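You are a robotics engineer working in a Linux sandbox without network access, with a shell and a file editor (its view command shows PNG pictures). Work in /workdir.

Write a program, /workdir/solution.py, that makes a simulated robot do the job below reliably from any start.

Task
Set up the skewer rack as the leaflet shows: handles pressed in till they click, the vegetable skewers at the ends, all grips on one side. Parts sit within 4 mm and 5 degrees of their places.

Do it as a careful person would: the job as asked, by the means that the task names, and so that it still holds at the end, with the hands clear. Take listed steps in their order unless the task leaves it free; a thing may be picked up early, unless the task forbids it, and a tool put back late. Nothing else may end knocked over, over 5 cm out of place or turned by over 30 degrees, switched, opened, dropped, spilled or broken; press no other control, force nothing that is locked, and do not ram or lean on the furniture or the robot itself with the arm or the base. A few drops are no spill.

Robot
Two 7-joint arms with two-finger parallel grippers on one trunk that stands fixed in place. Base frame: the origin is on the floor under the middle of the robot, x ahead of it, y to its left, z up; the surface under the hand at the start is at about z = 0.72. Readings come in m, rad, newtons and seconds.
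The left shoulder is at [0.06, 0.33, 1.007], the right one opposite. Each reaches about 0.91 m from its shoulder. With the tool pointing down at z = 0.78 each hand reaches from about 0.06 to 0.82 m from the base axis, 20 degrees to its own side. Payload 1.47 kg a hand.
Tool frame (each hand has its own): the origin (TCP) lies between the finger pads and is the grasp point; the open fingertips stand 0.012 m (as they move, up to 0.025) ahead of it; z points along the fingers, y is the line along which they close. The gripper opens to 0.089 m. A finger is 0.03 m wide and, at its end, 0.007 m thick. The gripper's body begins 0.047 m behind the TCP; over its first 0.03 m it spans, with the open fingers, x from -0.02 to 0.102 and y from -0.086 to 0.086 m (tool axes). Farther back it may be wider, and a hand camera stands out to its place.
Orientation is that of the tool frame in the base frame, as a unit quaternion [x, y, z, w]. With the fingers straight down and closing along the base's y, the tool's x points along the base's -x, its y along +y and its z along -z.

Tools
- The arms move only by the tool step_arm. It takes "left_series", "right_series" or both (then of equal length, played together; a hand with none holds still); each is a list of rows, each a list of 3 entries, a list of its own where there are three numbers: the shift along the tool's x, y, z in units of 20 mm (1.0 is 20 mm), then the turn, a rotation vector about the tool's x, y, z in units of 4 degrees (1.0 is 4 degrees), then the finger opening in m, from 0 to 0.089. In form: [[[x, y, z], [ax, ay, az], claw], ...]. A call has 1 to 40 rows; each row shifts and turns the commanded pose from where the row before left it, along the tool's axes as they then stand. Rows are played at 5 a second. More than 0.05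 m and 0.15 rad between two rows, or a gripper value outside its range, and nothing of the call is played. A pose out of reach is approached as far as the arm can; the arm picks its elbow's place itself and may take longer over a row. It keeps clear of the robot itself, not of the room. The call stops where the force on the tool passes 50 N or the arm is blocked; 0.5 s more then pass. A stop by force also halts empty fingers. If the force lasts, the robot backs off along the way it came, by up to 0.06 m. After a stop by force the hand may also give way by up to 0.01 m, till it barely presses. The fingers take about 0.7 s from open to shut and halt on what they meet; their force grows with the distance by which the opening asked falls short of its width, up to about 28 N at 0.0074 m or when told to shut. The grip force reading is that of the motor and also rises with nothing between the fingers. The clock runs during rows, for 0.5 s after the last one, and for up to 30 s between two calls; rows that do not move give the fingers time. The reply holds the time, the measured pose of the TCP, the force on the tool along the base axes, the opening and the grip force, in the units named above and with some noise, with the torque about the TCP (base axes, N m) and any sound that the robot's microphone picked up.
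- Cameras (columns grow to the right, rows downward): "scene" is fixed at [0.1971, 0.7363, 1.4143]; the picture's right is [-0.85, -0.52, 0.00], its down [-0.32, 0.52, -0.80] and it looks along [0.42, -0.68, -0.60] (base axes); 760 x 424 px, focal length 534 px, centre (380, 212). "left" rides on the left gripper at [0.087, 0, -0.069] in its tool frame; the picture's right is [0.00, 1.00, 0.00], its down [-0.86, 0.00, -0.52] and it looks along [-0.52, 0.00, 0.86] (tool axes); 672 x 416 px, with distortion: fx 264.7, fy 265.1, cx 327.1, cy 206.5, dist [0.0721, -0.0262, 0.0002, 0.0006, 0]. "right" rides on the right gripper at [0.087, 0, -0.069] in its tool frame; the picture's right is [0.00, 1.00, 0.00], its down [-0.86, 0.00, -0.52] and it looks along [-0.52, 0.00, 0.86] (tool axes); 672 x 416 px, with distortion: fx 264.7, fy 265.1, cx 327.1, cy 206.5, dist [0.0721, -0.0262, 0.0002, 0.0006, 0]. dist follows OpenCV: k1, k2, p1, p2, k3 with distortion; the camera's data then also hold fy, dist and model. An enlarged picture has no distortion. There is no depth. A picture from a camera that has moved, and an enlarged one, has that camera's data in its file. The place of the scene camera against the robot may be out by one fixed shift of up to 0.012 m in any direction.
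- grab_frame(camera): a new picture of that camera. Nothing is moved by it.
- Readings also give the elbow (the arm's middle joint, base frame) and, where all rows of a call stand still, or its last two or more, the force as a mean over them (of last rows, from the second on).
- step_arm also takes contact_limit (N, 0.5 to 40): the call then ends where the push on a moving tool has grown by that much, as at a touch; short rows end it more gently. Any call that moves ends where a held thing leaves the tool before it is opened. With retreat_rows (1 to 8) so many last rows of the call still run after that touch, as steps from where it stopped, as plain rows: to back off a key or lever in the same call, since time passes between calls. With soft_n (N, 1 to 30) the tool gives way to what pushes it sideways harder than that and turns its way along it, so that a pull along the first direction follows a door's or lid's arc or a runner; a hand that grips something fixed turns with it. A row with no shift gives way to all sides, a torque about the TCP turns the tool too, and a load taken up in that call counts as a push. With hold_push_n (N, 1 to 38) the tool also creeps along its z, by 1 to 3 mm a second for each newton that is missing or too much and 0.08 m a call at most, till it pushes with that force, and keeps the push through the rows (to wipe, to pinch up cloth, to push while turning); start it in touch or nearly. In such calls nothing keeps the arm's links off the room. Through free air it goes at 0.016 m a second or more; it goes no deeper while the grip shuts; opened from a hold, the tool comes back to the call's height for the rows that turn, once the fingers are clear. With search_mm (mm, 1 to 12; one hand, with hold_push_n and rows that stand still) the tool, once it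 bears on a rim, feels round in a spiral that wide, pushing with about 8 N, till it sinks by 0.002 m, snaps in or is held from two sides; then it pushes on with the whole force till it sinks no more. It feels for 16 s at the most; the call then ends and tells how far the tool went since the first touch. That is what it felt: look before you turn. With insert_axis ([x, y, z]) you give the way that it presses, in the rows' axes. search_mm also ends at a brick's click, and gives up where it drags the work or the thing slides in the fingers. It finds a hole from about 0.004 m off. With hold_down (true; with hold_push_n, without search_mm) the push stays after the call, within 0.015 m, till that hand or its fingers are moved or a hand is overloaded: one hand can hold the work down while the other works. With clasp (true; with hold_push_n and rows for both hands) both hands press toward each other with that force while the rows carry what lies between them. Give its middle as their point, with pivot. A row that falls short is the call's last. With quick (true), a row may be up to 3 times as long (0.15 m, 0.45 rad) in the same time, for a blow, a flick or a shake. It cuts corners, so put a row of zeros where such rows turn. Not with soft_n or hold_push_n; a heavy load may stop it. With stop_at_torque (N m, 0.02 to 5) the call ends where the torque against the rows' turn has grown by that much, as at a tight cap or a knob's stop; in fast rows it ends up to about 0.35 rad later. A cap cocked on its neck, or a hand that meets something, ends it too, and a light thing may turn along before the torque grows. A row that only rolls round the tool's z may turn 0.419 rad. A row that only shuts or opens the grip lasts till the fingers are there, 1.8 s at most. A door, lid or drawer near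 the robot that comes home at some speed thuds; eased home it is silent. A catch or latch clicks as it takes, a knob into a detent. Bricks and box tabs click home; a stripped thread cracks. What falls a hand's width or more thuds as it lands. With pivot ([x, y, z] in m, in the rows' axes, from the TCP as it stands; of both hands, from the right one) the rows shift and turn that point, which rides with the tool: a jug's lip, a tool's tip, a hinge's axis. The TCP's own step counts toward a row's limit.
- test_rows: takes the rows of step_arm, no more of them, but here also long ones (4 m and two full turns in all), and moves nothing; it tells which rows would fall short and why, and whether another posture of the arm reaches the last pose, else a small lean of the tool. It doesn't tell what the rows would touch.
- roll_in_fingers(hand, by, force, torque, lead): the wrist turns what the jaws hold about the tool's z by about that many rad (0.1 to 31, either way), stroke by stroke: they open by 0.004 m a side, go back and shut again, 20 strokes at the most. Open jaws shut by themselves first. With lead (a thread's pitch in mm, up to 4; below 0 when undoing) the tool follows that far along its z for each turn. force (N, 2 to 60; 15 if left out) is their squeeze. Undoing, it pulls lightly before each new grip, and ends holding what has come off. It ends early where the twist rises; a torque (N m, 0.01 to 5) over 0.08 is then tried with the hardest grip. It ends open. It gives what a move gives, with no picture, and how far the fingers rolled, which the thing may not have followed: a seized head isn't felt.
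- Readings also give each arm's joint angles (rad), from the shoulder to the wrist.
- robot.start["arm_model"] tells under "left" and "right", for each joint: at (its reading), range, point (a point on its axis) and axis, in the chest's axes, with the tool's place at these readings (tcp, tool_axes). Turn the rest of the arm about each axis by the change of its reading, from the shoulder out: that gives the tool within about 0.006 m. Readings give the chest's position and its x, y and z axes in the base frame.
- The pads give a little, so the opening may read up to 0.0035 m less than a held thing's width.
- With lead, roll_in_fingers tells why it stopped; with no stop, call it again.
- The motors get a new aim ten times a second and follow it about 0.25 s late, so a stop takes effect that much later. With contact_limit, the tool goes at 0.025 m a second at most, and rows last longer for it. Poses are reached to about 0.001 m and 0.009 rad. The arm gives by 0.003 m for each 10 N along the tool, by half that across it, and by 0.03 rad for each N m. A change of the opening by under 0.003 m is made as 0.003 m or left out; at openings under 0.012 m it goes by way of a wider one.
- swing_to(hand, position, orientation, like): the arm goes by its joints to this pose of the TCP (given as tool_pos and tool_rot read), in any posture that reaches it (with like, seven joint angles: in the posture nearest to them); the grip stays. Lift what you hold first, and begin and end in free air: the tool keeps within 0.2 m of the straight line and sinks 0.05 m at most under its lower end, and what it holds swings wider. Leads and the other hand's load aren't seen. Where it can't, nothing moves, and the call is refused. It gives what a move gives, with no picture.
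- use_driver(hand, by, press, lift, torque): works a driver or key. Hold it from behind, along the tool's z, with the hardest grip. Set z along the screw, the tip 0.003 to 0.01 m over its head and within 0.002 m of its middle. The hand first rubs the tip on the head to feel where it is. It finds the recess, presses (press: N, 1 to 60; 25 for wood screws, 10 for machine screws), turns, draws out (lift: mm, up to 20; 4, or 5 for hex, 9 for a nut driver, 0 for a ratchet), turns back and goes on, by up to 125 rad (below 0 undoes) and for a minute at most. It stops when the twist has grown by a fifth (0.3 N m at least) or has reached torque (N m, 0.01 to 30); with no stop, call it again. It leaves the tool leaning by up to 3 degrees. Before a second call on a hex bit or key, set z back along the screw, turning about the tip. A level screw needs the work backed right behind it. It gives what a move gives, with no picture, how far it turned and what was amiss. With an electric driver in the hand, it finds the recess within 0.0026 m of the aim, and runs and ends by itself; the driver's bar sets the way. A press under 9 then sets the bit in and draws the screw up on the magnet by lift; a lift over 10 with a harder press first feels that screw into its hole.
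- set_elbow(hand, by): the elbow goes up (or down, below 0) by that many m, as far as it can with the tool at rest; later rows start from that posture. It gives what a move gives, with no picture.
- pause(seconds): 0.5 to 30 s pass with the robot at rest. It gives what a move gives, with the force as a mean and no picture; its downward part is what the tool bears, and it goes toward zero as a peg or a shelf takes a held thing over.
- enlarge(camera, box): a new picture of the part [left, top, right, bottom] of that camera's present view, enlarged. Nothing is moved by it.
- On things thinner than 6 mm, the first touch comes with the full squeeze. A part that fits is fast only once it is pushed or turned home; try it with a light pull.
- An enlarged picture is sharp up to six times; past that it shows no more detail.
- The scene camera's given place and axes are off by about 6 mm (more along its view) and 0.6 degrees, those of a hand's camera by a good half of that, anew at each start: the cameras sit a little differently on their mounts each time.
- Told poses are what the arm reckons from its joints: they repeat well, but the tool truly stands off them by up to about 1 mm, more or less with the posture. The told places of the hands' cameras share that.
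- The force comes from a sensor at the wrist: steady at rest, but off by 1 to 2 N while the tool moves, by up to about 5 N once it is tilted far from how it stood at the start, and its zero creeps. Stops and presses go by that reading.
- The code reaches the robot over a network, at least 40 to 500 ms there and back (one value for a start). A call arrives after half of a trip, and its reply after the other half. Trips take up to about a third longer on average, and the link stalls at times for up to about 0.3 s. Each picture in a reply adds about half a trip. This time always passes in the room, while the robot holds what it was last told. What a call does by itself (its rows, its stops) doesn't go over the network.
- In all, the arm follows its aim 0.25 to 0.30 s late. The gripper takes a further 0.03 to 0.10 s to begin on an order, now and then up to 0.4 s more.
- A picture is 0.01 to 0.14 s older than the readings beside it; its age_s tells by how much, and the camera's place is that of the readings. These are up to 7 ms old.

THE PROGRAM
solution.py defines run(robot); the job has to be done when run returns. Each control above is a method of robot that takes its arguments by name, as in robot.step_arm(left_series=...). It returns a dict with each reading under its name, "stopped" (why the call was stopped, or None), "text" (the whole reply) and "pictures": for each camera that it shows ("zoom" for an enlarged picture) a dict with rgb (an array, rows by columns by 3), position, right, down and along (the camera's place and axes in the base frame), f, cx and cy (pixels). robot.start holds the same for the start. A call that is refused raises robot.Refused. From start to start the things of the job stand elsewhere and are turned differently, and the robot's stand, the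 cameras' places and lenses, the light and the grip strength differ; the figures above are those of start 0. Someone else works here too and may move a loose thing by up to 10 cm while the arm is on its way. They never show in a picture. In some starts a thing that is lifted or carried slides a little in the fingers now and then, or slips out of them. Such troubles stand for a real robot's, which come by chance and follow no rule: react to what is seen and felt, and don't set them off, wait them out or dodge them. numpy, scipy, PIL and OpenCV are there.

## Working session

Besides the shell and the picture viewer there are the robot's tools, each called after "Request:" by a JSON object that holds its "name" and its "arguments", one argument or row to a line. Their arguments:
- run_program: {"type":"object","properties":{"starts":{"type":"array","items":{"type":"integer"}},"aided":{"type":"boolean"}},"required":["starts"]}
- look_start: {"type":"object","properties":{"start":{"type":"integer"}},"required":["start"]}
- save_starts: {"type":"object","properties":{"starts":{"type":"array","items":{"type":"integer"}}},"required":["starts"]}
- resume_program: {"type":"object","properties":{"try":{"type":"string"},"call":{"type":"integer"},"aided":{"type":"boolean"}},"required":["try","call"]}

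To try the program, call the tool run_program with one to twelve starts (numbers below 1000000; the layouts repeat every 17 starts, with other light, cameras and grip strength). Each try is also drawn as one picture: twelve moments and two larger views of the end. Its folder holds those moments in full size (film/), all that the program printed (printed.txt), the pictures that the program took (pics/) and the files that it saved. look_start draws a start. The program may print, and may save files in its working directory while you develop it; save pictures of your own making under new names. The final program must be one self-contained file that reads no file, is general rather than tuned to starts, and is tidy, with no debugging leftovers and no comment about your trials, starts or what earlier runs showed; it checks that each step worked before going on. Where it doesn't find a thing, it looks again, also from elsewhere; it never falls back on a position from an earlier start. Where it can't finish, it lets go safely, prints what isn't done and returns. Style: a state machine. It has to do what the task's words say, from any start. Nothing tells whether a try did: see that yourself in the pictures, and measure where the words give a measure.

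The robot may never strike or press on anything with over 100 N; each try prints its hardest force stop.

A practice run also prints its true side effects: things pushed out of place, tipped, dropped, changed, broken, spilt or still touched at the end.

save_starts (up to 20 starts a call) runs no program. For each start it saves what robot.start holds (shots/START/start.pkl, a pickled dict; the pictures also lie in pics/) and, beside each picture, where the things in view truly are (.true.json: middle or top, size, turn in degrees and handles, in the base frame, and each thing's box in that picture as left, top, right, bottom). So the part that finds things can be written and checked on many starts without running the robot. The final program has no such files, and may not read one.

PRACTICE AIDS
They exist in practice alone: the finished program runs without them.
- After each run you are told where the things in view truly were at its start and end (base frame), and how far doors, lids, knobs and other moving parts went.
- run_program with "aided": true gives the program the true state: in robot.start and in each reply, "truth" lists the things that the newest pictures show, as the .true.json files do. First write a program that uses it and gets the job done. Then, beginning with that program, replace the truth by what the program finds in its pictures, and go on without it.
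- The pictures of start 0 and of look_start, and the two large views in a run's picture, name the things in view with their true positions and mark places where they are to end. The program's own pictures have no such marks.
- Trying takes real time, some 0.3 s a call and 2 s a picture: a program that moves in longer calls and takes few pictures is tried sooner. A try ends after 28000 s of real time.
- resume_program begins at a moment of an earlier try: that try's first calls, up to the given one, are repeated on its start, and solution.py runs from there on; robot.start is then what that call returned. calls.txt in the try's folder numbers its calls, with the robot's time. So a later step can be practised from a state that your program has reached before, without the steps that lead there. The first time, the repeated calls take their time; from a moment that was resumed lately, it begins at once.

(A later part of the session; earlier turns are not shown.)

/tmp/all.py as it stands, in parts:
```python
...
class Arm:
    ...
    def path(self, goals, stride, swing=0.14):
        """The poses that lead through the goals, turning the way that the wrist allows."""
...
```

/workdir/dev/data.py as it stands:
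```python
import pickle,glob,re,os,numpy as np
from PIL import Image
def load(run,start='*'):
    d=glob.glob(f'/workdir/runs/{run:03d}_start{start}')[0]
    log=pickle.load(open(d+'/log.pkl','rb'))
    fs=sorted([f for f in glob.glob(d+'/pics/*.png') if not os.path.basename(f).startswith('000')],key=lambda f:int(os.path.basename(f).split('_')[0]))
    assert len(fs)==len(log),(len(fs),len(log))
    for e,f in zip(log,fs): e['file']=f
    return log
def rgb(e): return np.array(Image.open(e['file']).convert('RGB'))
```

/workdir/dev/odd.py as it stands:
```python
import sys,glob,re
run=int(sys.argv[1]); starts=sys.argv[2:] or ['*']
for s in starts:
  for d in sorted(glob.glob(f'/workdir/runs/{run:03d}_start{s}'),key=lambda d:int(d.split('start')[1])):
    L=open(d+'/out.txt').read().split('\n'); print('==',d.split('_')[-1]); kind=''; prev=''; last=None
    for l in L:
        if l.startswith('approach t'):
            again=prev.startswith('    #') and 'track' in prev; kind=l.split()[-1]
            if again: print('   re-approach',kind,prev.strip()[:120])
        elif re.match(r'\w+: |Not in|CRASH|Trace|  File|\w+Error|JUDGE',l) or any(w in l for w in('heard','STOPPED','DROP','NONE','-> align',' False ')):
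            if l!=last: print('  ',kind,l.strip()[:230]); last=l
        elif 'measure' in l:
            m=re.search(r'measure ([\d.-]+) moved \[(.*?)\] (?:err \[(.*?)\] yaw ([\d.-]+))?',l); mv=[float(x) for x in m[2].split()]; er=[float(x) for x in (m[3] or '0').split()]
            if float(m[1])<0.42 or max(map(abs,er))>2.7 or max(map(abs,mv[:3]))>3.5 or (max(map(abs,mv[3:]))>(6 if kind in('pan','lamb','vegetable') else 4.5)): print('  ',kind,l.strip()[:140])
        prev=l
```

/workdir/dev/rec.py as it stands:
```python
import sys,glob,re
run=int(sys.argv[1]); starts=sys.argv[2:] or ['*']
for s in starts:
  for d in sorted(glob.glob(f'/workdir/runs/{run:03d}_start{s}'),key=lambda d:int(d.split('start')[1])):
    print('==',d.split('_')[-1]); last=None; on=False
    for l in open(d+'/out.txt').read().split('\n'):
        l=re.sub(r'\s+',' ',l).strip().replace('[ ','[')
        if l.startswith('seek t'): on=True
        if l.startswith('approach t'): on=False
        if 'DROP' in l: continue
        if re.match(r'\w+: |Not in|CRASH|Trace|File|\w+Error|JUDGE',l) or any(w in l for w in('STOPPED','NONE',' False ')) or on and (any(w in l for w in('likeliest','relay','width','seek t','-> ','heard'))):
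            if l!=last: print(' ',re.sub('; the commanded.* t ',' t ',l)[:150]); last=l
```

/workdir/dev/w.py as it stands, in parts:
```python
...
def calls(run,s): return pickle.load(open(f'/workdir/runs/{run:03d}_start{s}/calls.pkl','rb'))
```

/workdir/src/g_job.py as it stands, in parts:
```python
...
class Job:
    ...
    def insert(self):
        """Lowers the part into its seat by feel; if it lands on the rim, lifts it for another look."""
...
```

Request:
{"name": "run_program", "arguments": {
  "starts": [66,67,68,69,70,71,72,73,74,75,76,77],
  "aided": true
}}

```text
start 66: the program ran to its end; ended at 642 s after 363 calls; force stops 0; side effects: none; picture: runs/020_start66/film.png
truly, at the start (base frame, m): skewer rack base middle [0.678, 0.085, 0.731], turned 173.0 degrees; drip pan middle [0.755, 0.347, 0.733], turned -79.0 degrees; notched rail middle [0.549, 0.362, 0.756], turned -68.0 degrees; notched rail middle [0.6, 0.383, 0.756], turned -68.0 degrees; vegetable skewer middle [0.681, -0.139, 0.737], turned -94.0 degrees; lamb skewer middle [0.685, -0.098, 0.737], turned -96.0 degrees; lamb skewer middle [0.678, -0.18, 0.737], turned -95.0 degrees; lamb skewer middle [0.667, -0.302, 0.737], turned -96.0 degrees; lamb skewer middle [0.674, -0.221, 0.737], turned -94.0 degrees; vegetable skewer middle [0.67, -0.262, 0.737], turned -95.0 degrees; rack handle middle [0.473, 0.396, 0.765], turned 22.0 degrees; rack handle middle [0.518, 0.285, 0.765], turned 22.0 degrees; skewer platter middle [0.679, -0.201, 0.725], turned -95.0 degrees; rail holder middle [0.547, 0.362, 0.73], turned -68.0 degrees
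truly, at the end (base frame, m): skewer rack base middle [0.641, 0.091, 0.731], turned 173.0 degrees; drip pan middle [0.642, 0.092, 0.741], turned 173.0 degrees; notched rail middle [0.633, 0.021, 0.758], turned 173.0 degrees; notched rail middle [0.65, 0.162, 0.758], turned -7.0 degrees; vegetable skewer middle [0.724, 0.069, 0.778], turned -7.0 degrees; lamb skewer middle [0.589, 0.086, 0.778], turned -8.0 degrees; lamb skewer middle [0.69, 0.073, 0.778], turned -7.0 degrees; lamb skewer middle [0.623, 0.081, 0.778], turned -7.0 degrees; lamb skewer middle [0.656, 0.076, 0.778], turned -7.0 degrees; vegetable skewer middle [0.555, 0.09, 0.778], turned -7.0 degrees; rack handle middle [0.514, 0.107, 0.767], turned -7.0 degrees; rack handle middle [0.769, 0.076, 0.767], turned -7.0 degrees; rail holder middle [0.546, 0.361, 0.73], turned -68.0 degrees; skewer platter middle [0.679, -0.201, 0.725], turned -95.0 degrees; press lid middle [0.6, 0.56, 0.737], turned -90.0 degrees; press spindle middle [0.71, 0.57, 0.772], turned -90.0 degrees

start 67: the program ran to its end; ended at 1697 s after 697 calls; force stops 0; side effects: none; picture: runs/020_start67/film.png
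truly, at the start (base frame, m): skewer rack base middle [0.591, 0.023, 0.731], turned 168.0 degrees; drip pan middle [0.782, 0.296, 0.733], turned -77.0 degrees; notched rail middle [0.585, 0.318, 0.756], turned -105.0 degrees; notched rail middle [0.638, 0.304, 0.756], turned -105.0 degrees; vegetable skewer middle [0.659, -0.224, 0.737], turned -64.0 degrees; lamb skewer middle [0.642, -0.186, 0.737], turned -66.0 degrees; lamb skewer middle [0.677, -0.261, 0.737], turned -64.0 degrees; lamb skewer middle [0.729, -0.372, 0.737], turned -65.0 degrees; lamb skewer middle [0.694, -0.298, 0.737], turned -64.0 degrees; vegetable skewer middle [0.712, -0.335, 0.737], turned -65.0 degrees; rack handle middle [0.545, 0.391, 0.765], turned -15.0 degrees; rack handle middle [0.513, 0.276, 0.765], turned -15.0 degrees; rail holder middle [0.583, 0.319, 0.73], turned -105.0 degrees; skewer platter middle [0.688, -0.278, 0.725], turned -65.0 degrees
truly, at the end (base frame, m): skewer rack base middle [0.596, 0.031, 0.731], turned 173.0 degrees; drip pan middle [0.596, 0.033, 0.741], turned 173.0 degrees; notched rail middle [0.605, 0.103, 0.758], turned 173.0 degrees; notched rail middle [0.587, -0.038, 0.758], turned 173.0 degrees; vegetable skewer middle [0.681, 0.021, 0.778], turned -8.0 degrees; lamb skewer middle [0.645, 0.02, 0.778], turned -7.0 degrees; lamb skewer middle [0.613, 0.026, 0.778], turned -7.0 degrees; lamb skewer middle [0.544, 0.031, 0.778], turned -7.0 degrees; lamb skewer middle [0.578, 0.024, 0.778], turned -8.0 degrees; vegetable skewer middle [0.509, 0.027, 0.778], turned -7.0 degrees; rack handle middle [0.469, 0.047, 0.767], turned -7.0 degrees; rack handle middle [0.723, 0.015, 0.767], turned -7.0 degrees; rail holder middle [0.582, 0.319,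 0.73], turned -106.0 degrees; skewer platter middle [0.688, -0.278, 0.725], turned -65.0 degrees; press lid middle [0.6, 0.51, 0.737], turned -90.0 degrees; press spindle middle [0.71, 0.52, 0.772], turned -90.0 degrees

start 68: the program ran to its end; ended at 688 s after 355 calls; force stops 0; side effects: none; picture: runs/020_start68/film.png
truly, at the start (base frame, m): skewer rack base middle [0.687, 0.015, 0.731], turned -76.0 degrees; drip pan middle [0.749, 0.352, 0.733], turned -87.0 degrees; notched rail middle [0.565, 0.329, 0.756], turned -84.0 degrees; notched rail middle [0.62, 0.335, 0.756], turned -84.0 degrees; vegetable skewer middle [0.566, -0.238, 0.737], turned -93.0 degrees; lamb skewer middle [0.569, -0.196, 0.737], turned -95.0 degrees; lamb skewer middle [0.563, -0.278, 0.737], turned -94.0 degrees; lamb skewer middle [0.553, -0.401, 0.737], turned -95.0 degrees; lamb skewer middle [0.56, -0.319, 0.737], turned -93.0 degrees; vegetable skewer middle [0.556, -0.36, 0.737], turned -94.0 degrees; rack handle middle [0.501, 0.382, 0.765], turned 6.0 degrees; rack handle middle [0.514, 0.263, 0.765], turned 6.0 degrees; skewer platter middle [0.564, -0.299, 0.725], turned -94.0 degrees; rail holder middle [0.563, 0.329, 0.73], turned -84.0 degrees
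truly, at the end (base frame, m): skewer rack base middle [0.652, 0.023, 0.731], turned -76.0 degrees; drip pan middle [0.651, 0.024, 0.741], turned -76.0 degrees; notched rail middle [0.581, 0.005, 0.758], turned -76.0 degrees; notched rail middle [0.721, 0.04, 0.758], turned -76.0 degrees; vegetable skewer middle [0.619, 0.101, 0.778], turned -76.0 degrees; lamb skewer middle [0.628, 0.068, 0.778], turned -76.0 degrees; lamb skewer middle [0.634, 0.035, 0.778], turned -76.0 degrees; lamb skewer middle [0.652, -0.031, 0.778], turned -76.0 degrees; lamb skewer middle [0.643, 0.002, 0.778], turned -76.0 degrees; vegetable skewer middle [0.659, -0.063, 0.778], turned -76.0 degrees; rack handle middle [0.621, 0.147, 0.767], turned -76.0 degrees; rack handle middle [0.683, -0.102, 0.767], turned -76.0 degrees; rail holder middle [0.563, 0.329, 0.73], turned -84.0 degrees; skewer platter middle [0.564, -0.299, 0.725], turned -94.0 degrees; press lid middle [0.55, 0.51, 0.737], turned -90.0 degrees; press spindle middle [0.66, 0.52, 0.772], turned -90.0 degrees

start 69: the program ran to its end; ended at 628 s after 358 calls; force stops 1, the hardest at 50 N; side effects: none; picture: runs/020_start69/film.png
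truly, at the start (base frame, m): skewer rack base middle [0.502, -0.018, 0.731], turned -155.0 degrees; drip pan middle [0.856, 0.258, 0.733], turned 6.0 degrees; notched rail middle [0.499, 0.264, 0.756], turned -86.0 degrees; notched rail middle [0.554, 0.268, 0.756], turned -86.0 degrees; vegetable skewer middle [0.556, -0.285, 0.737], turned -81.0 degrees; lamb skewer middle [0.55, -0.244, 0.737], turned -83.0 degrees; lamb skewer middle [0.561, -0.326, 0.737], turned -82.0 degrees; lamb skewer middle [0.577, -0.447, 0.737], turned -83.0 degrees; lamb skewer middle [0.566, -0.367, 0.737], turned -81.0 degrees; vegetable skewer middle [0.572, -0.407, 0.737], turned -82.0 degrees; rack handle middle [0.437, 0.321, 0.765], turned 4.0 degrees; rack handle middle [0.445, 0.201, 0.765], turned 4.0 degrees; rail holder middle [0.497, 0.264, 0.73], turned -86.0 degrees; skewer platter middle [0.567, -0.346, 0.725], turned -82.0 degrees
truly, at the end (base frame, m): skewer rack base middle [0.502, -0.018, 0.731], turned -155.0 degrees; drip pan middle [0.502, -0.017, 0.741], turned 25.0 degrees; notched rail middle [0.533, -0.083, 0.758], turned -155.0 degrees; notched rail middle [0.473, 0.047, 0.758], turned -155.0 degrees; vegetable skewer middle [0.585, 0.005, 0.778], turned 25.0 degrees; lamb skewer middle [0.554, -0.007, 0.778], turned 25.0 degrees; lamb skewer middle [0.524, -0.022, 0.778], turned 25.0 degrees; lamb skewer middle [0.462, -0.051, 0.778], turned 25.0 degrees; lamb skewer middle [0.492, -0.037, 0.778], turned 25.0 degrees; vegetable skewer middle [0.431, -0.065, 0.778], turned 25.0 degrees; rack handle middle [0.386, -0.071, 0.767], turned 25.0 degrees; rack handle middle [0.619, 0.036, 0.767], turned 25.0 degrees; skewer platter middle [0.567, -0.346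, 0.725], turned -82.0 degrees; rail holder middle [0.497, 0.264, 0.73], turned -86.0 degrees; press spindle middle [0.66, 0.47, 0.772], turned -90.0 degrees; press lid middle [0.55, 0.46, 0.737], turned -90.0 degrees

start 70: the program ran to its end; ended at 601 s after 343 calls; force stops 0; side effects: none; picture: runs/020_start70/film.png
truly, at the start (base frame, m): skewer rack base middle [0.555, 0.016, 0.731], turned 149.0 degrees; drip pan middle [0.683, 0.325, 0.733], turned -80.0 degrees; notched rail middle [0.48, 0.301, 0.756], turned -91.0 degrees; notched rail middle [0.535, 0.3, 0.756], turned -91.0 degrees; vegetable skewer middle [0.647, -0.254, 0.737], turned -87.0 degrees; lamb skewer middle [0.646, -0.213, 0.737], turned -89.0 degrees; lamb skewer middle [0.649, -0.295, 0.737], turned -87.0 degrees; lamb skewer middle [0.654, -0.418, 0.737], turned -88.0 degrees; lamb skewer middle [0.65, -0.336, 0.737], turned -87.0 degrees; vegetable skewer middle [0.652, -0.377, 0.737], turned -88.0 degrees; rack handle middle [0.423, 0.362, 0.765], turned -1.0 degrees; rack handle middle [0.42, 0.243, 0.765], turned -1.0 degrees; skewer platter middle [0.653, -0.315, 0.725], turned -88.0 degrees; rail holder middle [0.478, 0.301, 0.73], turned -91.0 degrees
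truly, at the end (base frame, m): skewer rack base middle [0.555, 0.016, 0.731], turned 149.0 degrees; drip pan middle [0.556, 0.014, 0.741], turned -31.0 degrees; notched rail middle [0.592, 0.077, 0.758], turned -31.0 degrees; notched rail middle [0.518, -0.046, 0.758], turned 149.0 degrees; vegetable skewer middle [0.621, -0.04, 0.778], turned -30.0 degrees; lamb skewer middle [0.593, -0.022, 0.778], turned -30.0 degrees; lamb skewer middle [0.564, -0.005, 0.778], turned -31.0 degrees; lamb skewer middle [0.505, 0.029, 0.778], turned -31.0 degrees; lamb skewer middle [0.535, 0.013, 0.778], turned -31.0 degrees; vegetable skewer middle [0.476, 0.047, 0.778], turned -31.0 degrees; rack handle middle [0.445, 0.081, 0.767], turned -31.0 degrees; rack handle middle [0.665, -0.049, 0.767], turned -31.0 degrees; rail holder middle [0.477, 0.301, 0.73], turned -91.0 degrees; skewer platter middle [0.653, -0.315, 0.725], turned -88.0 degrees; press lid middle [0.55, 0.51, 0.737], turned -90.0 degrees; press spindle middle [0.66, 0.52, 0.772], turned -90.0 degrees

start 71: the program ran to its end; ended at 1340 s after 667 calls; force stops 0; side effects: none; picture: runs/020_start71/film.png
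truly, at the start (base frame, m): skewer rack base middle [0.588, 0.036, 0.731], turned 157.0 degrees; drip pan middle [0.697, 0.304, 0.733], turned -92.0 degrees; notched rail middle [0.527, 0.315, 0.756], turned -101.0 degrees; notched rail middle [0.581, 0.304, 0.756], turned -101.0 degrees; vegetable skewer middle [0.685, -0.248, 0.737], turned -91.0 degrees; lamb skewer middle [0.686, -0.207, 0.737], turned -93.0 degrees; lamb skewer middle [0.683, -0.289, 0.737], turned -91.0 degrees; lamb skewer middle [0.679, -0.412, 0.737], turned -92.0 degrees; lamb skewer middle [0.682, -0.33, 0.737], turned -91.0 degrees; vegetable skewer middle [0.681, -0.371, 0.737], turned -92.0 degrees; rack handle middle [0.482, 0.385, 0.765], turned -11.0 degrees; rack handle middle [0.459, 0.267, 0.765], turned -11.0 degrees; skewer platter middle [0.686, -0.309, 0.725], turned -92.0 degrees; rail holder middle [0.525, 0.315, 0.73], turned -101.0 degrees; skewer rack leaflet middle [0.932, 0.145, 0.838], turned -90.0 degrees; press spindle middle [0.66, 0.52, 0.772], turned -90.0 degrees
truly, at the end (base frame, m): skewer rack base middle [0.589, 0.037, 0.731], turned 157.0 degrees; drip pan middle [0.59, 0.036, 0.741], turned 157.0 degrees; notched rail middle [0.617, 0.101, 0.758], turned 157.0 degrees; notched rail middle [0.562, -0.029, 0.758], turned 157.0 degrees; vegetable skewer middle [0.665, -0.005, 0.778], turned -22.0 degrees; lamb skewer middle [0.636, 0.013, 0.778], turned -23.0 degrees; lamb skewer middle [0.609, 0.017, 0.788], turned -37.0 degrees; lamb skewer middle [0.537, 0.042, 0.778], turned -23.0 degrees; lamb skewer middle [0.578, 0.021, 0.778], turned -36.0 degrees; vegetable skewer middle [0.53, -0.133, 0.731], turned 89.0 degrees; rack handle middle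 [0.471, 0.086, 0.767], turned -23.0 degrees; rack handle middle [0.707, -0.013, 0.767], turned -22.0 degrees; rail holder middle [0.525, 0.315, 0.73], turned -101.0 degrees; press spindle middle [0.66, 0.52, 0.772], turned -90.0 degrees; skewer platter middle [0.686, -0.309, 0.725], turned -92.0 degrees; spindle holder middle [0.66, 0.52, 0.738], turned -90.0 degrees

start 72: the program ran to its end; ended at 573 s after 341 calls; force stops 0; side effects: none; picture: runs/020_start72/film.png
truly, at the start (base frame, m): skewer rack base middle [0.521, 0.028, 0.731], turned -165.0 degrees; drip pan middle [0.772, 0.437, 0.733], turned 0.0 degrees; notched rail middle [0.489, 0.335, 0.756], turned -112.0 degrees; notched rail middle [0.54, 0.314, 0.756], turned -112.0 degrees; vegetable skewer middle [0.627, -0.193, 0.737], turned -87.0 degrees; lamb skewer middle [0.625, -0.152, 0.737], turned -89.0 degrees; lamb skewer middle [0.628, -0.234, 0.737], turned -87.0 degrees; lamb skewer middle [0.634, -0.357, 0.737], turned -88.0 degrees; lamb skewer middle [0.63, -0.275, 0.737], turned -87.0 degrees; vegetable skewer middle [0.632, -0.316, 0.737], turned -88.0 degrees; rack handle middle [0.458, 0.412, 0.765], turned -22.0 degrees; rack handle middle [0.413, 0.301, 0.765], turned -22.0 degrees; rail holder middle [0.487, 0.335, 0.73], turned -112.0 degrees; skewer platter middle [0.632, -0.254, 0.725], turned -88.0 degrees; skewer rack leaflet middle [0.879, 0.134, 0.838], turned -87.0 degrees; press lid middle [0.55, 0.56, 0.737], turned -90.0 degrees
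truly, at the end (base frame, m): skewer rack base middle [0.521, 0.028, 0.731], turned -165.0 degrees; drip pan middle [0.523, 0.027, 0.741], turned 14.0 degrees; notched rail middle [0.504, 0.097, 0.758], turned -165.0 degrees; notched rail middle [0.539, -0.04, 0.758], turned -165.0 degrees; vegetable skewer middle [0.607, 0.037, 0.778], turned 14.0 degrees; lamb skewer middle [0.575, 0.028, 0.778], turned 14.0 degrees; lamb skewer middle [0.542, 0.02, 0.778], turned 14.0 degrees; lamb skewer middle [0.476, 0.003, 0.778], turned 14.0 degrees; lamb skewer middle [0.509, 0.011, 0.778], turned 14.0 degrees; vegetable skewer middle [0.442, -0.006, 0.778], turned 15.0 degrees; rack handle middle [0.398, -0.004, 0.767], turned -166.0 degrees; rack handle middle [0.645, 0.061, 0.767], turned 15.0 degrees; rail holder middle [0.486, 0.336, 0.73], turned -113.0 degrees; skewer platter middle [0.632, -0.254, 0.725], turned -88.0 degrees; press lid middle [0.55, 0.56, 0.737], turned -90.0 degrees; press spindle middle [0.66, 0.57, 0.772], turned -90.0 degrees

start 73: the program ran to its end; ended at 679 s after 339 calls; force stops 0; side effects: none; picture: runs/020_start73/film.png
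truly, at the start (base frame, m): skewer rack base middle [0.574, 0.02, 0.731], turned 173.0 degrees; drip pan middle [0.791, 0.33, 0.733], turned -124.0 degrees; notched rail middle [0.459, 0.26, 0.756], turned -83.0 degrees; notched rail middle [0.513, 0.266, 0.756], turned -83.0 degrees; vegetable skewer middle [0.525, -0.186, 0.737], turned -86.0 degrees; lamb skewer middle [0.522, -0.145, 0.737], turned -88.0 degrees; lamb skewer middle [0.527, -0.227, 0.737], turned -86.0 degrees; lamb skewer middle [0.534, -0.35, 0.737], turned -87.0 degrees; lamb skewer middle [0.529, -0.268, 0.737], turned -86.0 degrees; vegetable skewer middle [0.532, -0.309, 0.737], turned -87.0 degrees; rack handle middle [0.394, 0.313, 0.765], turned 7.0 degrees; rack handle middle [0.408, 0.193, 0.765], turned 7.0 degrees; skewer platter middle [0.531, -0.247, 0.725], turned -87.0 degrees; rail holder middle [0.457, 0.259, 0.73], turned -83.0 degrees
truly, at the end (base frame, m): skewer rack base middle [0.574, 0.02, 0.731], turned 173.0 degrees; drip pan middle [0.574, 0.021, 0.741], turned 173.0 degrees; notched rail middle [0.582, 0.09, 0.758], turned 173.0 degrees; notched rail middle [0.565, -0.051, 0.758], turned 173.0 degrees; vegetable skewer middle [0.657, -0.004, 0.778], turned -7.0 degrees; lamb skewer middle [0.623, 0.001, 0.778], turned -7.0 degrees; lamb skewer middle [0.59, 0.005, 0.778], turned -7.0 degrees; lamb skewer middle [0.521, 0.014, 0.778], turned -7.0 degrees; lamb skewer middle [0.556, 0.009, 0.778], turned -7.0 degrees; vegetable skewer middle [0.488, 0.018, 0.778], turned -7.0 degrees; rack handle middle [0.447, 0.036, 0.767], turned -7.0 degrees; rack handle middle [0.701, 0.003, 0.767], turned -8.0 degrees; skewer platter middle [0.531, -0.247, 0.725],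 turned -87.0 degrees; rail holder middle [0.456, 0.259, 0.73], turned -83.0 degrees; press lid middle [0.55, 0.51, 0.737], turned -90.0 degrees; press spindle middle [0.66, 0.52, 0.772], turned -90.0 degrees

start 74: the program ran to its end; ended at 1824 s after 569 calls; force stops 0; side effects: none; picture: runs/020_start74/film.png
truly, at the start (base frame, m): skewer rack base middle [0.663, 0.044, 0.731], turned 162.0 degrees; drip pan middle [0.757, 0.35, 0.733], turned -119.0 degrees; notched rail middle [0.496, 0.32, 0.756], turned -54.0 degrees; notched rail middle [0.541, 0.352, 0.756], turned -54.0 degrees; vegetable skewer middle [0.66, -0.189, 0.737], turned -91.0 degrees; lamb skewer middle [0.662, -0.148, 0.737], turned -93.0 degrees; lamb skewer middle [0.658, -0.23, 0.737], turned -92.0 degrees; lamb skewer middle [0.653, -0.353, 0.737], turned -93.0 degrees; lamb skewer middle [0.657, -0.271, 0.737], turned -91.0 degrees; vegetable skewer middle [0.655, -0.312, 0.737], turned -92.0 degrees; rack handle middle [0.414, 0.335, 0.765], turned 36.0 degrees; rack handle middle [0.484, 0.238, 0.765], turned 36.0 degrees; rail holder middle [0.495, 0.319, 0.73], turned -54.0 degrees; skewer platter middle [0.661, -0.251, 0.725], turned -92.0 degrees
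truly, at the end (base frame, m): skewer rack base middle [0.635, 0.06, 0.731], turned 167.0 degrees; drip pan middle [0.636, 0.061, 0.741], turned 168.0 degrees; notched rail middle [0.619, -0.01, 0.758], turned -13.0 degrees; notched rail middle [0.651, 0.128, 0.758], turned -13.0 degrees; vegetable skewer middle [0.714, 0.028, 0.778], turned -13.0 degrees; lamb skewer middle [0.683, 0.037, 0.778], turned -13.0 degrees; lamb skewer middle [0.65, 0.043, 0.778], turned -13.0 degrees; lamb skewer middle [0.584, 0.059, 0.778], turned -13.0 degrees; lamb skewer middle [0.617, 0.052, 0.778], turned -13.0 degrees; vegetable skewer middle [0.655, -0.312, 0.737], turned -92.0 degrees; rack handle middle [0.51, 0.088, 0.767], turned -13.0 degrees; rack handle middle [0.76, 0.032, 0.767], turned -13.0 degrees; rail holder middle [0.494, 0.319, 0.73], turned -55.0 degrees; skewer platter middle [0.661, -0.251, 0.725], turned -92.0 degrees; press lid middle [0.6, 0.56, 0.737], turned -90.0 degrees; press spindle middle [0.71, 0.57, 0.772], turned -90.0 degrees

start 75: the program ran to its end; ended at 684 s after 238 calls; force stops 0; side effects: none; picture: runs/020_start75/film.png
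truly, at the start (base frame, m): skewer rack base middle [0.601, 0.059, 0.731], turned 174.0 degrees; drip pan middle [0.844, 0.36, 0.733], turned -161.0 degrees; notched rail middle [0.626, 0.306, 0.756], turned -80.0 degrees; notched rail middle [0.68, 0.316, 0.756], turned -80.0 degrees; vegetable skewer middle [0.7, -0.162, 0.737], turned -81.0 degrees; lamb skewer middle [0.693, -0.121, 0.737], turned -83.0 degrees; lamb skewer middle [0.705, -0.203, 0.737], turned -81.0 degrees; lamb skewer middle [0.723, -0.324, 0.737], turned -82.0 degrees; lamb skewer middle [0.711, -0.243, 0.737], turned -81.0 degrees; vegetable skewer middle [0.717, -0.284, 0.737], turned -82.0 degrees; rack handle middle [0.559, 0.356, 0.765], turned 10.0 degrees; rack handle middle [0.579, 0.238, 0.765], turned 10.0 degrees; skewer platter middle [0.711, -0.223, 0.725], turned -82.0 degrees; rail holder middle [0.624, 0.306, 0.73], turned -80.0 degrees
truly, at the end (base frame, m): skewer rack base middle [0.601, 0.059, 0.731], turned 174.0 degrees; drip pan middle [0.844, 0.36, 0.733], turned -161.0 degrees; notched rail middle [0.626, 0.306, 0.756], turned -80.0 degrees; notched rail middle [0.68, 0.316, 0.756], turned -80.0 degrees; vegetable skewer middle [0.7, -0.162, 0.737], turned -81.0 degrees; lamb skewer middle [0.693, -0.121, 0.737], turned -83.0 degrees; lamb skewer middle [0.705, -0.203, 0.737], turned -81.0 degrees; lamb skewer middle [0.723, -0.324, 0.737], turned -82.0 degrees; lamb skewer middle [0.711, -0.243, 0.737], turned -81.0 degrees; vegetable skewer middle [0.717, -0.284, 0.737], turned -82.0 degrees; rack handle middle [0.559, 0.356, 0.765], turned 10.0 degrees; rack handle middle [0.579, 0.238, 0.765], turned 10.0 degrees; rail holder middle [0.624, 0.306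, 0.73], turned -80.0 degrees; press lid middle [0.65, 0.51, 0.737], turned -90.0 degrees; skewer platter middle [0.711, -0.223, 0.725], turned -82.0 degrees; press spindle middle [0.76, 0.52, 0.772], turned -90.0 degrees

start 76: the program ran to its end; ended at 641 s after 355 calls; force stops 0; side effects: none; picture: runs/020_start76/film.png
truly, at the start (base frame, m): skewer rack base middle [0.585, 0.06, 0.731], turned 27.0 degrees; drip pan middle [0.715, 0.331, 0.733], turned -83.0 degrees; notched rail middle [0.536, 0.356, 0.756], turned -77.0 degrees; notched rail middle [0.59, 0.369, 0.756], turned -77.0 degrees; vegetable skewer middle [0.633, -0.169, 0.737], turned -92.0 degrees; lamb skewer middle [0.635, -0.128, 0.737], turned -94.0 degrees; lamb skewer middle [0.631, -0.21, 0.737], turned -93.0 degrees; lamb skewer middle [0.624, -0.333, 0.737], turned -94.0 degrees; lamb skewer middle [0.628, -0.251, 0.737], turned -92.0 degrees; vegetable skewer middle [0.626, -0.292, 0.737], turned -93.0 degrees; rack handle middle [0.466, 0.402, 0.765], turned 13.0 degrees; rack handle middle [0.493, 0.285, 0.765], turned 13.0 degrees; skewer platter middle [0.632, -0.23, 0.725], turned -93.0 degrees; rail holder middle [0.534, 0.356, 0.73], turned -77.0 degrees
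truly, at the end (base frame, m): skewer rack base middle [0.585, 0.06, 0.731], turned 27.0 degrees; drip pan middle [0.584, 0.061, 0.741], turned -153.0 degrees; notched rail middle [0.616, -0.002, 0.758], turned -153.0 degrees; notched rail middle [0.551, 0.125, 0.758], turned -153.0 degrees; vegetable skewer middle [0.666, 0.086, 0.778], turned 27.0 degrees; lamb skewer middle [0.634, 0.071, 0.78], turned -64.0 degrees; lamb skewer middle [0.605, 0.057, 0.778], turned 27.0 degrees; lamb skewer middle [0.545, 0.024, 0.778], turned 27.0 degrees; lamb skewer middle [0.575, 0.04, 0.778], turned 27.0 degrees; vegetable skewer middle [0.515, 0.008, 0.778], turned 27.0 degrees; rack handle middle [0.471, 0.001, 0.767], turned 27.0 degrees; rack handle middle [0.698, 0.119, 0.767], turned 28.0 degrees; rail holder middle [0.534, 0.356, 0.73], turned -77.0 degrees; skewer platter middle [0.632, -0.23, 0.725], turned -93.0 degrees; press lid middle [0.55, 0.56, 0.737], turned -90.0 degrees; press spindle middle [0.66, 0.57, 0.772], turned -90.0 degrees

start 77: the program ran to its end; ended at 666 s after 368 calls; force stops 0; side effects: none; picture: runs/020_start77/film.png
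truly, at the start (base frame, m): skewer rack base middle [0.67, -0.017, 0.731], turned 91.0 degrees; drip pan middle [0.874, 0.315, 0.733], turned -154.0 degrees; notched rail middle [0.549, 0.282, 0.756], turned -69.0 degrees; notched rail middle [0.6, 0.302, 0.756], turned -69.0 degrees; vegetable skewer middle [0.703, -0.309, 0.737], turned -90.0 degrees; lamb skewer middle [0.704, -0.267, 0.737], turned -92.0 degrees; lamb skewer middle [0.702, -0.349, 0.737], turned -91.0 degrees; lamb skewer middle [0.699, -0.472, 0.737], turned -92.0 degrees; lamb skewer middle [0.701, -0.391, 0.737], turned -90.0 degrees; vegetable skewer middle [0.7, -0.431, 0.737], turned -91.0 degrees; rack handle middle [0.473, 0.316, 0.765], turned 21.0 degrees; rack handle middle [0.517, 0.205, 0.765], turned 21.0 degrees; rail holder middle [0.547, 0.281, 0.73], turned -69.0 degrees
truly, at the end (base frame, m): skewer rack base middle [0.635, -0.006, 0.731], turned 91.0 degrees; drip pan middle [0.636, -0.006, 0.741], turned 91.0 degrees; notched rail middle [0.706, -0.005, 0.758], turned -89.0 degrees; notched rail middle [0.563, -0.007, 0.758], turned -89.0 degrees; vegetable skewer middle [0.621, 0.08, 0.778], turned -89.0 degrees; lamb skewer middle [0.621, 0.046, 0.778], turned -89.0 degrees; lamb skewer middle [0.621, 0.012, 0.778], turned -89.0 degrees; lamb skewer middle [0.622, -0.056, 0.778], turned -89.0 degrees; lamb skewer middle [0.622, -0.023, 0.778], turned -89.0 degrees; vegetable skewer middle [0.622, -0.09, 0.778], turned -89.0 degrees; rack handle middle [0.633, 0.122, 0.767], turned 91.0 degrees; rack handle middle [0.636, -0.134, 0.767], turned 91.0 degrees; rail holder middle [0.547, 0.281, 0.73], turned -69.0 degrees; press lid middle [0.6, 0.46, 0.737], turned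 -90.0 degrees; press spindle middle [0.71, 0.47, 0.772], turned -90.0 degrees; skewer platter middle [0.705, -0.37, 0.725], turned -91.0 degrees
```

```bash
cd /workdir && python dev/odd.py 20 66 68 69 70 72 73 77 | cut -c1-200; for s in 75 76; do python dev/odd.py 20 $s | sed 's/  */ /g; s/; the commanded.* t / t /' | cut -c1-190 | head -14; done
```

```text
== start66
   vegetable JUDGE ok p1.4 r0.9 r0.6 h1.3 h0.2 l1.7 l0.5 l1.4 l2.1 v1.9 v1.9
== start68
   rail #41 measure 0.63 moved [-0.6  0.3 -1.7  4.7  0.3  0.1] err [-1.3  1.  -1.9] yaw -0.0 tilt 4.7/4 | base err [ 0.3 -1.   0. ] yaw -0.2
   vegetable #97 measure 0.70 moved [-0.2 -0.2 -1.8 -7.9 -0.3 -0.1] err [ 0.3  0.5 -1.3] yaw -0.2 tilt 7.9/0 | base err [-0.7 -0.6  0. ] yaw -0.1
   vegetable JUDGE ok p1.4 r0.1 r2.3/0/4 h0.8 h0.4 l1.8 l-1.5 l-1.3 l1.5 v1.4 v-0.4
== start69
   pan STOPPED stopped in row 1 (left hand): the force on the tool passed its limit at 50 N (the readings are from after the stop); the commanded pose is now the measured one t 103.0 call 58 [[0.4705,
   rail #29 measure 0.67 moved [-0.   2.5 -0.4 -4.6  0.2  0. ] err [ 0.5  4.  -0.2] yaw -0.1 tilt 4.6/4 | base err [ 0.4 -0.1  0. ] yaw -0.1
   rail #34 measure 0.73 moved [ 0.5  0.1 -9.7 -0.2 -0.2  0.1] err [ 0.5 -0.5  0.1] yaw 0.0 tilt 0.3/0 | base err [ 0.4 -0.1  0. ] yaw -0.1
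   vegetable JUDGE ok p1.0 r1.3/0/4 r1.1 h0.9 h0.9 l1.8 l1.4 l0.5 l0.9 v-0.6 v1.1
== start70
   lamb #69 measure 0.63 moved [ 0.2 -0.7  0.5 -1.7 -1.8  0. ] err [ 0.1 -1.2  3.3] yaw 0.2 tilt 2.5/0 | base err [-1.1  0.5  0. ] yaw 0.2 t
   vegetable JUDGE ok p2.2 r1.2/-0/4 r0.7 h0.4 h0.4 l1.1 l1.5 l1.5 l-1.6 v-1.0 v-1.3
== start72
   re-approach vegetable #94 track vegetable [0.02, 0.72, 0.49, 0.36] err [ 0.5  1.3 -1.1] yaw 0.8 tilt 0.2/0
   vegetable JUDGE ok p2.2 r0.8 r0.8 h1.0 h0.9 l-1.3 l1.4 l1.1 l1.3 v0.9 v0.4
== start73
   lamb #83 measure 0.60 moved [ 0.6 -0.9 -0.6 -6.3  0.4  0.5] err [ 0.4 -0.9 -1.5] yaw 0.2 tilt 6.3/0 | base err [0.  0.7 0. ] yaw -0.2 til
   vegetable JUDGE ok p1.0 r0.6 r1.0 h1.0 h0.0 l0.8 l1.0 l0.6 l1.3 v0.4 v0.8
== start77
   vegetable #96 measure 0.62 moved [-0.2  0.1 -0.9  0.1  1.6  0.1] err [-0.9  0.1 -3.3] yaw 0.1 tilt 1.8/0 | base err [1.  0.4 0. ] yaw -0.1 til
   vegetable JUDGE ok p1.0 r0.2/0/2 r1.0 h1.1 h0.1 l1.3 l-1.2 l0.3 l-1.3 v1.5 v-1.5
== start75
 #19 search holder [0.23, 0.37, 0.09, 0.13, 0.09, 0.11, 0.18, 0.05, 0.17, 0.38, 0.39, 0.27, 0.08, 0.13, 0.05, 0.1, 0.08, 0.07, 0.19, 0.06, 0.23, 0.27, 0.17, 0.12, 0.24, 0.18, 0.2, 0.15] NONE
 choose: no holder is to be seen
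 #30 search holder [0.25, 0.11, 0.16, 0.16, 0.07, 0.04, 0.35, 0.19, 0.18, 0.37, 0.2, 0.08, 0.16, 0.19, 0.13, 0.04, 0.15, 0.06, 0.14, 0.22, 0.24, 0.24, 0.18, 0.21, 0.23, 0.2, 0.2, 0.19] NONE
 choose: no holder is to be seen
 #41 search holder [0.12, 0.21, 0.15, 0.12, 0.04, 0.09, -0.01, 0.08, 0.16, 0.22, 0.11, 0.07, 0.16, 0.03, 0.15, 0.05, 0.08, 0.15, 0.13, 0.05, 0.24, 0.18, 0.15, 0.25, 0.24, 0.2, 0.19, 0.22] NO
 choose: no holder is to be seen
 #52 search holder [0.38, 0.23, 0.16, 0.12, 0.09, 0.05, 0.0, -0.01, 0.2, 0.24, 0.29, 0.22, 0.16, 0.09, 0.17, 0.05, 0.1, 0.06, 0.16, 0.12, 0.24, 0.25, 0.23, 0.23, 0.22, 0.2, 0.19, 0.17] NONE
 choose: no holder is to be seen
 #63 search holder [0.37, 0.22, 0.11, 0.13, 0.06, 0.08, 0.34, 0.04, 0.19, 0.17, 0.42, 0.1, 0.07, 0.11, 0.07, 0.1, 0.17, 0.06, 0.15, 0.09, 0.24, 0.23, 0.18, 0.16, 0.19, 0.2, 0.19, 0.18] NONE
 choose: no holder is to be seen
 #74 search holder [0.37, 0.12, 0.14, 0.09, 0.08, 0.03, -0.0, -0.01, 0.19, 0.21, 0.41, 0.11, 0.08, 0.11, 0.11, 0.1, 0.12, 0.08, 0.06, 0.05, 0.26, 0.22, 0.18, 0.16, 0.24, 0.2, 0.2, 0.18] NONE
 choose: no holder is to be seen
 #85 search holder [0.12, 0.24, 0.15, 0.38, 0.06, 0.06, 0.35, -0.04, 0.18, 0.38, 0.19, 0.07, 0.12, 0.13, 0.12, 0.18, 0.14, 0.07, 0.06, 0.12, 0.22, 0.23, 0.25, 0.26, 0.23, 0.19, 0.27, 0.17] N
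== start76
 re-approach pan #16 track pan [0.33, 0.74, 0.47, 0.42] err [-1. 0.1 1. ] yaw 0.5 tilt 0.2/0
 rail #31 measure 0.62 moved [ 0. 1.2 -0.4 1.6 0.4 -0.1] err [ 2.1 2.8 -0.4] yaw 0.1 tilt 1.7/4 | base err [-1.3 -0.4 0. ] yaw 0.3 t
 vegetable JUDGE BAD p1.4 r1.8/-0/4 r2.4/-0/4 h1.1 h0.7 l3.2/89/90 l1.8 l1.0 l-1.1 v-1.1 v-1.3
```

```bash
cd /workdir && for s in 67 71 74; do python dev/rec.py 20 $s | cut -c1-130 | awk 'NR<=24'; done
```

```text
== start67
  carry: base moved?
  sits lamb False [0.62] [4.3 -0. -0.5 1.1 -0.3 -0.2] err [-0.5 -0.4 -0. ] yaw -0.4 tilt 1.1/0
  survey: the lamb skewer is not in its seat
  sits lamb False [0.68] [8. -0.4 -1.1 -2.7 -0.5 0.2] err [-0.6 -1. -0.4] yaw 0.0 tilt 2.7/0
  survey: the lamb skewer is not in its seat
  sits lamb False [0.66] [3.6 -1. -1. -3.1 -0.4 -0.1] err [-0.8 -0.8 -0.4] yaw -0.3 tilt 3.2/0
  survey: the lamb skewer is not in its seat
  #125 search base [0.44, 0.4, 0.15, 0.1, 0.41, 0.44, 0.09, 0.41, 0.37, 0.32, 0.39, 0.39, 0.42, 0.36, 0.16, 0.16, 0.43, 0.08, 0.44
  survey: no base is to be seen
  #132 search base [0.38, 0.36, 0.11, 0.1, 0.44, 0.43, 0.34, 0.09, 0.37, 0.22, 0.38, 0.26, 0.41, 0.32, 0.32, 0.08, 0.42, 0.44, 0.0
  survey: no base is to be seen
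  sits lamb False [0.71] [6.3 0.7 -0.7 -0.1 -0.7 0. ] err [-0.7 -0.7 0.4] yaw -0.2 tilt 0.7/0
  survey: the lamb skewer is not in its seat
  #145 search base [0.4, 0.2, 0.22, 0.13, 0.41, 0.41, 0.42, 0.43, 0.4, 0.36, 0.33, 0.1, 0.4, 0.14, 0.26, 0.19, 0.44, 0.44, 0.33, 0
  survey: no base is to be seen
  #152 search base [0.43, 0.1, 0.14, 0.13, 0.44, 0.36, 0.34, 0.11, 0.41, 0.38, 0.37, 0.41, 0.41, 0.09, 0.13, 0.11, 0.43, 0.43, 0.4
  survey: no base is to be seen
  sits vegetable False [0.44] [7.5 -3. -7.5 -5.1 1.8 -1.1] err [-6.4 -4.5 -10.9] yaw -0.4 tilt 5.4/0
  survey: the vegetable skewer is not in its seat
  seek t=1218 call 506 lamb
  #169 likeliest 0.60 err [0. -0.9 1.3] yaw -0.0 tilt 2.7/0 cpu 365
  #172 likeliest 0.60 err [-0.2 -0.7 1. ] yaw -0.0 tilt 0.4/0 cpu 405
  right relay False hold [-0.9 2.8 20.2] [0.1 -0.1 -1. ] tilt 12
== start71
  carry: the vegetable skewer has left the fingers
  sits lamb False [0.41] [5.8 -1.8 1.8 -4.4 -0.2 -0.1] err [-12.7 -4. 1.9] yaw -0.4 tilt 4.4/0
  survey: the lamb skewer is not in its seat
  sits lamb False [0.42] [0.3 4.9 0.8 0.2 -1.4 -8.4] err [-0.9 1.4 3. ] yaw 5.1 tilt 1.4/0
  survey: the lamb skewer is not in its seat
  sits lamb False [0.5] [2.8 2.8 0.4 -6.7 -2.9 -4.9] err [-2.2 0.3 -4.5] yaw 9.3 tilt 7.3/41
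  survey: the lamb skewer is not in its seat
  sits vegetable False [0.6] [7.2 -0.5 2.2 -7.9 -0.7 -0.3] err [-3.6 -2.5 3.1] yaw -0.3 tilt 7.9/0
  survey: the vegetable skewer is not in its seat
  survey: the views of the base do not agree
  seek t=831 call 417 lamb
  #135 likeliest 0.55 err [0.9 -1.3 3. ] yaw 7.4 tilt 9.9/41 cpu 218
  #138 likeliest 0.53 err [0.6 -1. 0.6] yaw 7.4 tilt 8.2/41 cpu 257
  right relay False hold [0.8 0. 17. ] [0.1 -0. -1. ] tilt 13
  width 0.0112
  height 20.2 push [12.5 -2.8 -21.1] -> align
  align: the lamb skewer does not come to rest over its seat
  height 11.5 push [7.5 -2.7 -7.3] -> align
  align: the lamb skewer does not come to rest over its seat
  align: the right arm fell short of [0.6 -0.1 0.8]
  insert: the lamb skewer does not enter its seat
  align: the lamb skewer does not come to rest over its seat
  Not in place: lamb skewer, lamb skewer, lamb skewer, vegetable skewer, vegetable skewer
== start74
  carry: base moved?
  sits lamb False [0.64] [5.3 -1.6 -1. -1. -0.5 -0.1] err [-0.7 -0.1 -0.1] yaw 0.1 tilt 1.1/0
  survey: the lamb skewer is not in its seat
  sits lamb False [0.72] [3.5 -1.8 -1.5 -3.2 -0.5 -0.1] err [-0.9 0.1 -0.7] yaw 0.1 tilt 3.2/0
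  survey: the lamb skewer is not in its seat
  sits lamb False [0.69] [5.3 -0.9 -0.5 6.8 -0.2 -0.1] err [-0.5 0.6 -0.1] yaw 0.1 tilt 6.8/0
  survey: the lamb skewer is not in its seat
  sits lamb False [0.69] [4.9 -1.2 -0.9 0.1 -0.5 -0.2] err [-0.4 0.4 -0. ] yaw -0.1 tilt 0.6/0
  survey: the lamb skewer is not in its seat
  seek t=722 call 379 lamb
  #124 likeliest 0.59 err [-0.5 0.4 0.7] yaw 0.0 tilt 1.1/0 cpu 144
  #127 likeliest 0.59 err [-0.7 0.5 0.7] yaw 0.1 tilt 1.2/0 cpu 183
  reach: no arm can take the lamb skewer to its seat
  seek t=865 call 403 lamb
  #135 likeliest 0.58 err [-0.3 0.6 1.4] yaw 0.3 tilt 1.2/0 cpu 241
  #138 likeliest 0.58 err [-0.6 0.5 1. ] yaw 0.1 tilt 1.2/0 cpu 283
  reach: no arm can take the lamb skewer to its seat
  seek t=1005 call 427 lamb
  #146 likeliest 0.58 err [-0.5 0.4 0.8] yaw 0.1 tilt 1.1/0 cpu 342
  #149 likeliest 0.59 err [-0.5 0.4 0.9] yaw 0.1 tilt 1.2/0 cpu 383
  reach: no arm can take the lamb skewer to its seat
  seek t=1145 call 451 lamb
  #157 likeliest 0.58 err [-0.6 0.3 1. ] yaw -0.0 tilt 1.1/0 cpu 443
```

```bash
cd /workdir && for s in 67 74; do echo == $s; grep -B12 -A3 "base moved" runs/020_start$s/out.txt | head -16 | sed 's/  */ /g' | cut -c1-170; done
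```

```text
== 67
 #94 measure 0.59 moved [-0.6 -0.1 -0.1 0.2 2.2 -0. ] err [ 0.7 -1. 0.1] yaw 0.6 tilt 2.3/5 | base err [-0.9 -2.5 0. ] yaw 0.3 t
 #96 measure 0.57 moved [ 0.2 -0.1 0.1 0.1 -0. -0. ] err [-0.2 -0.4 0.1] yaw -0.2 tilt 0.4/4 | base err [-0.9 -2.5 0. ] yaw 0.3 t
 insert t=555 call 315 
 height 0.3 push [-0.2 -0.3 0.8] -> let_go
 #98 measure 0.69 moved [ 1.4 -1.3 -1.1 -7.7 -0. -0.1] err [ 1.1 -1.1 -1.2] yaw -0.8 tilt 7.8/0 | base err [-0.9 -2.5 0. ] yaw 0.3 t
approach t=564 call 322 vegetable
 #100 track vegetable [0.71] err [ 0.8 -0.2 -0.4] yaw -0.2 tilt 0.1/0
 #101 track vegetable [0.76] err [ 0.3 -0.2 -0.8] yaw -0.0 tilt 0.0/0
 right hold pitch/roll [ 0. -0.] err [ 0.7 -0. -0. ] yaw 0.2 tilt 0.0/0
 grasp t=571 call 326 
 width 0.0108
 #102 track base [0.28, 0.45, 0.27, 0.14] err [-0.5 -4.3 -0.3] yaw -0.2 tilt 0.2/0
carry: base moved?
survey t=590 call 334 
 #105 search base [0.45, 0.1, 0.41, 0.31, 0.42, 0.25, 0.3, 0.06, 0.47, 0.22, 0.19, 0.18] ['err [-0. -4.3 -0.4] yaw 0.2 tilt 0.2/0']
 #106 track base [0.42, 0.36, 0.45, 0.33] err [-0.7 -0.3 0.6] yaw -0.2 tilt 0.4/0
== 74
 #89 measure 0.63 moved [ 0.3 -0.8 -0.3 -4.3 -0.3 -0.3] err [ 0.4 -1.1 0. ] yaw 0.1 tilt 4.3/0 | base err [-1.4 -1. 0. ] yaw -0.7 
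 #91 search vegetable [0.76, 0.73, 0.42, 0.46, 0.65] ['err [ 0.6 -1. -0.2] yaw -0.5 tilt 0.0/0', 'err [ 0.2 -1. -0.3] yaw -1.5 tilt 0.2/0']
approach t=514 call 295 vegetable
 #92 track vegetable [0.76] err [-0.3 -0. -0.2] yaw -0.8 tilt 0.0/0
 #93 track vegetable [0.02, 0.74, 0.47, 0.73] err [-0.1 -0.2 -0.2] yaw -0.6 tilt 0.0/0
approach t=522 call 299 vegetable
 #94 track vegetable [0.79] err [-0.4 -0.3 -0.4] yaw -1.0 tilt 0.0/0
 #95 track vegetable [0.78] err [-0.4 -0.2 -0.5] yaw -1.0 tilt 0.0/0
 right hold pitch/roll [ 0. -0.] err [-0.2 -0.3 -0. ] yaw -1.0 tilt 0.0/0
 grasp t=526 call 303 
 width 0.0112
 #96 track base [0.17, 0.34, 0.51, 0.5] err [-1.1 -3.9 -0.3] yaw 0.3 tilt 0.3/0
carry: base moved?
survey t=541 call 312 
 #97 search base [0.52, 0.43, 0.5, 0.25] ['err [-1.3 -1.4 1.2] yaw 0.2 tilt 0.4/0']
 #98 track base [0.46, 0.5, 0.41, 0.18] err [-0.2 -1.9 0.8] yaw 0.2 tilt 0.7/0
```

```bash
cd /workdir && cat > /tmp/d.py <<'E'
import sys; sys.path.insert(0,'/workdir/dev')
from w import *
for s,a,b in((67,97,104),(74,88,98)):
    L=load(20,s); C=calls(20,s)
    for i in range(a,b):
        e=L[i]; t=[(t['centre'],t['yaw']) for t in e['truth'] if 'rack base' in t['name']]; print(s,i,e['tag'],e['side'],'call',e['call'],t)
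    for i in range(L[a+2]['call'],L[b-2]['call']):
        n,k,r=C[i]
        if n=='step_arm':
            side='left' if 'left_series' in k else 'right'; print('   ',i+1,side,len(k[side+'_series']),r[side+'_tool_pos'],r[side+'_wrist_force'],r.get('heard') or '')
E
python /tmp/d.py
```

```text
67 97 align right call 315 [([0.591, 0.023, 0.731], 168.0)]
67 98 check left call 321 [([0.591, 0.023, 0.731], 168.0)]
67 99 check right call 322 [([0.591, 0.023, 0.731], 168.0)]
67 100 approach right call 324 [([0.591, 0.023, 0.731], 168.0)]
67 101 approach right call 326 [([0.591, 0.023, 0.731], 168.0)]
67 102 carry left call 334 [([0.596, 0.031, 0.731], 173.0)]
67 103 survey left call 337 [([0.596, 0.031, 0.731], 173.0)]
    323 right 10 [0.6327, -0.3704, 0.8623] [-0.2, -0.3, 0.1] 
    325 right 3 [0.6322, -0.3714, 0.7923] [-0.3, -0.3, 0.0] 
    327 right 2 [0.6325, -0.3732, 0.7855] [-0.1, -0.5, 0.3] 
    328 right 8 [0.6323, -0.3729, 0.7529] [0.0, -0.3, 0.1] 
    329 right 1 [0.6322, -0.3726, 0.7527] [-0.3, -0.3, 0.1] 
    330 right 5 [0.6316, -0.3724, 0.783] [-0.4, -0.3, -0.5] 
    332 left 31 [0.597, 0.1001, 0.9374] [-0.7, -0.9, -0.7] 
    333 right 18 [0.4878, -0.0575, 0.8532] [-0.2, -0.3, -0.4] 
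74 88 align right call 284 [([0.628, 0.053, 0.731], 163.0)]
74 89 check left call 292 [([0.628, 0.053, 0.731], 163.0)]
74 90 check right call 293 [([0.628, 0.053, 0.731], 163.0)]
74 91 choose right call 295 [([0.628, 0.053, 0.731], 163.0)]
74 92 approach right call 297 [([0.628, 0.053, 0.731], 163.0)]
74 93 approach right call 299 [([0.628, 0.053, 0.731], 163.0)]
74 94 approach right call 301 [([0.628, 0.053, 0.731], 163.0)]
74 95 approach right call 303 [([0.628, 0.053, 0.731], 163.0)]
74 96 carry left call 312 [([0.635, 0.06, 0.731], 167.0)]
74 97 survey left call 315 [([0.635, 0.06, 0.731], 167.0)]
    294 right 9 [0.6138, -0.22, 1.0414] [0.2, 0.0, 0.0] 
    296 right 14 [0.5713, -0.1875, 0.8625] [-0.2, 0.0, 0.1] 
    298 right 3 [0.571, -0.1858, 0.7923] [-0.1, 0.0, -0.2] 
    300 right 5 [0.5501, -0.2454, 0.8632] [0.2, -0.1, 0.0] 
    302 right 3 [0.5513, -0.2438, 0.7924] [0.3, 0.0, 0.2] 
    304 right 2 [0.5507, -0.2441, 0.785] [-0.2, 0.0, 0.1] 
    305 right 8 [0.5507, -0.2438, 0.7548] [0.1, 0.0, 0.6] 
    306 right 3 [0.5509, -0.2437, 0.7558] [0.1, 0.0, 0.2] 
    307 right 1 [0.5508, -0.2435, 0.7569] [-0.3, 0.2, 0.4] 
    308 right 5 [0.5506, -0.2443, 0.7861] [0.5, 0.0, -0.4] 
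    310 left 6 [0.6121, 0.0924, 0.9348] [0.3, 0.0, 0.8] 
    311 right 16 [0.6797, -0.0701, 0.8585] [0.0, 0.2, -0.5] 
```

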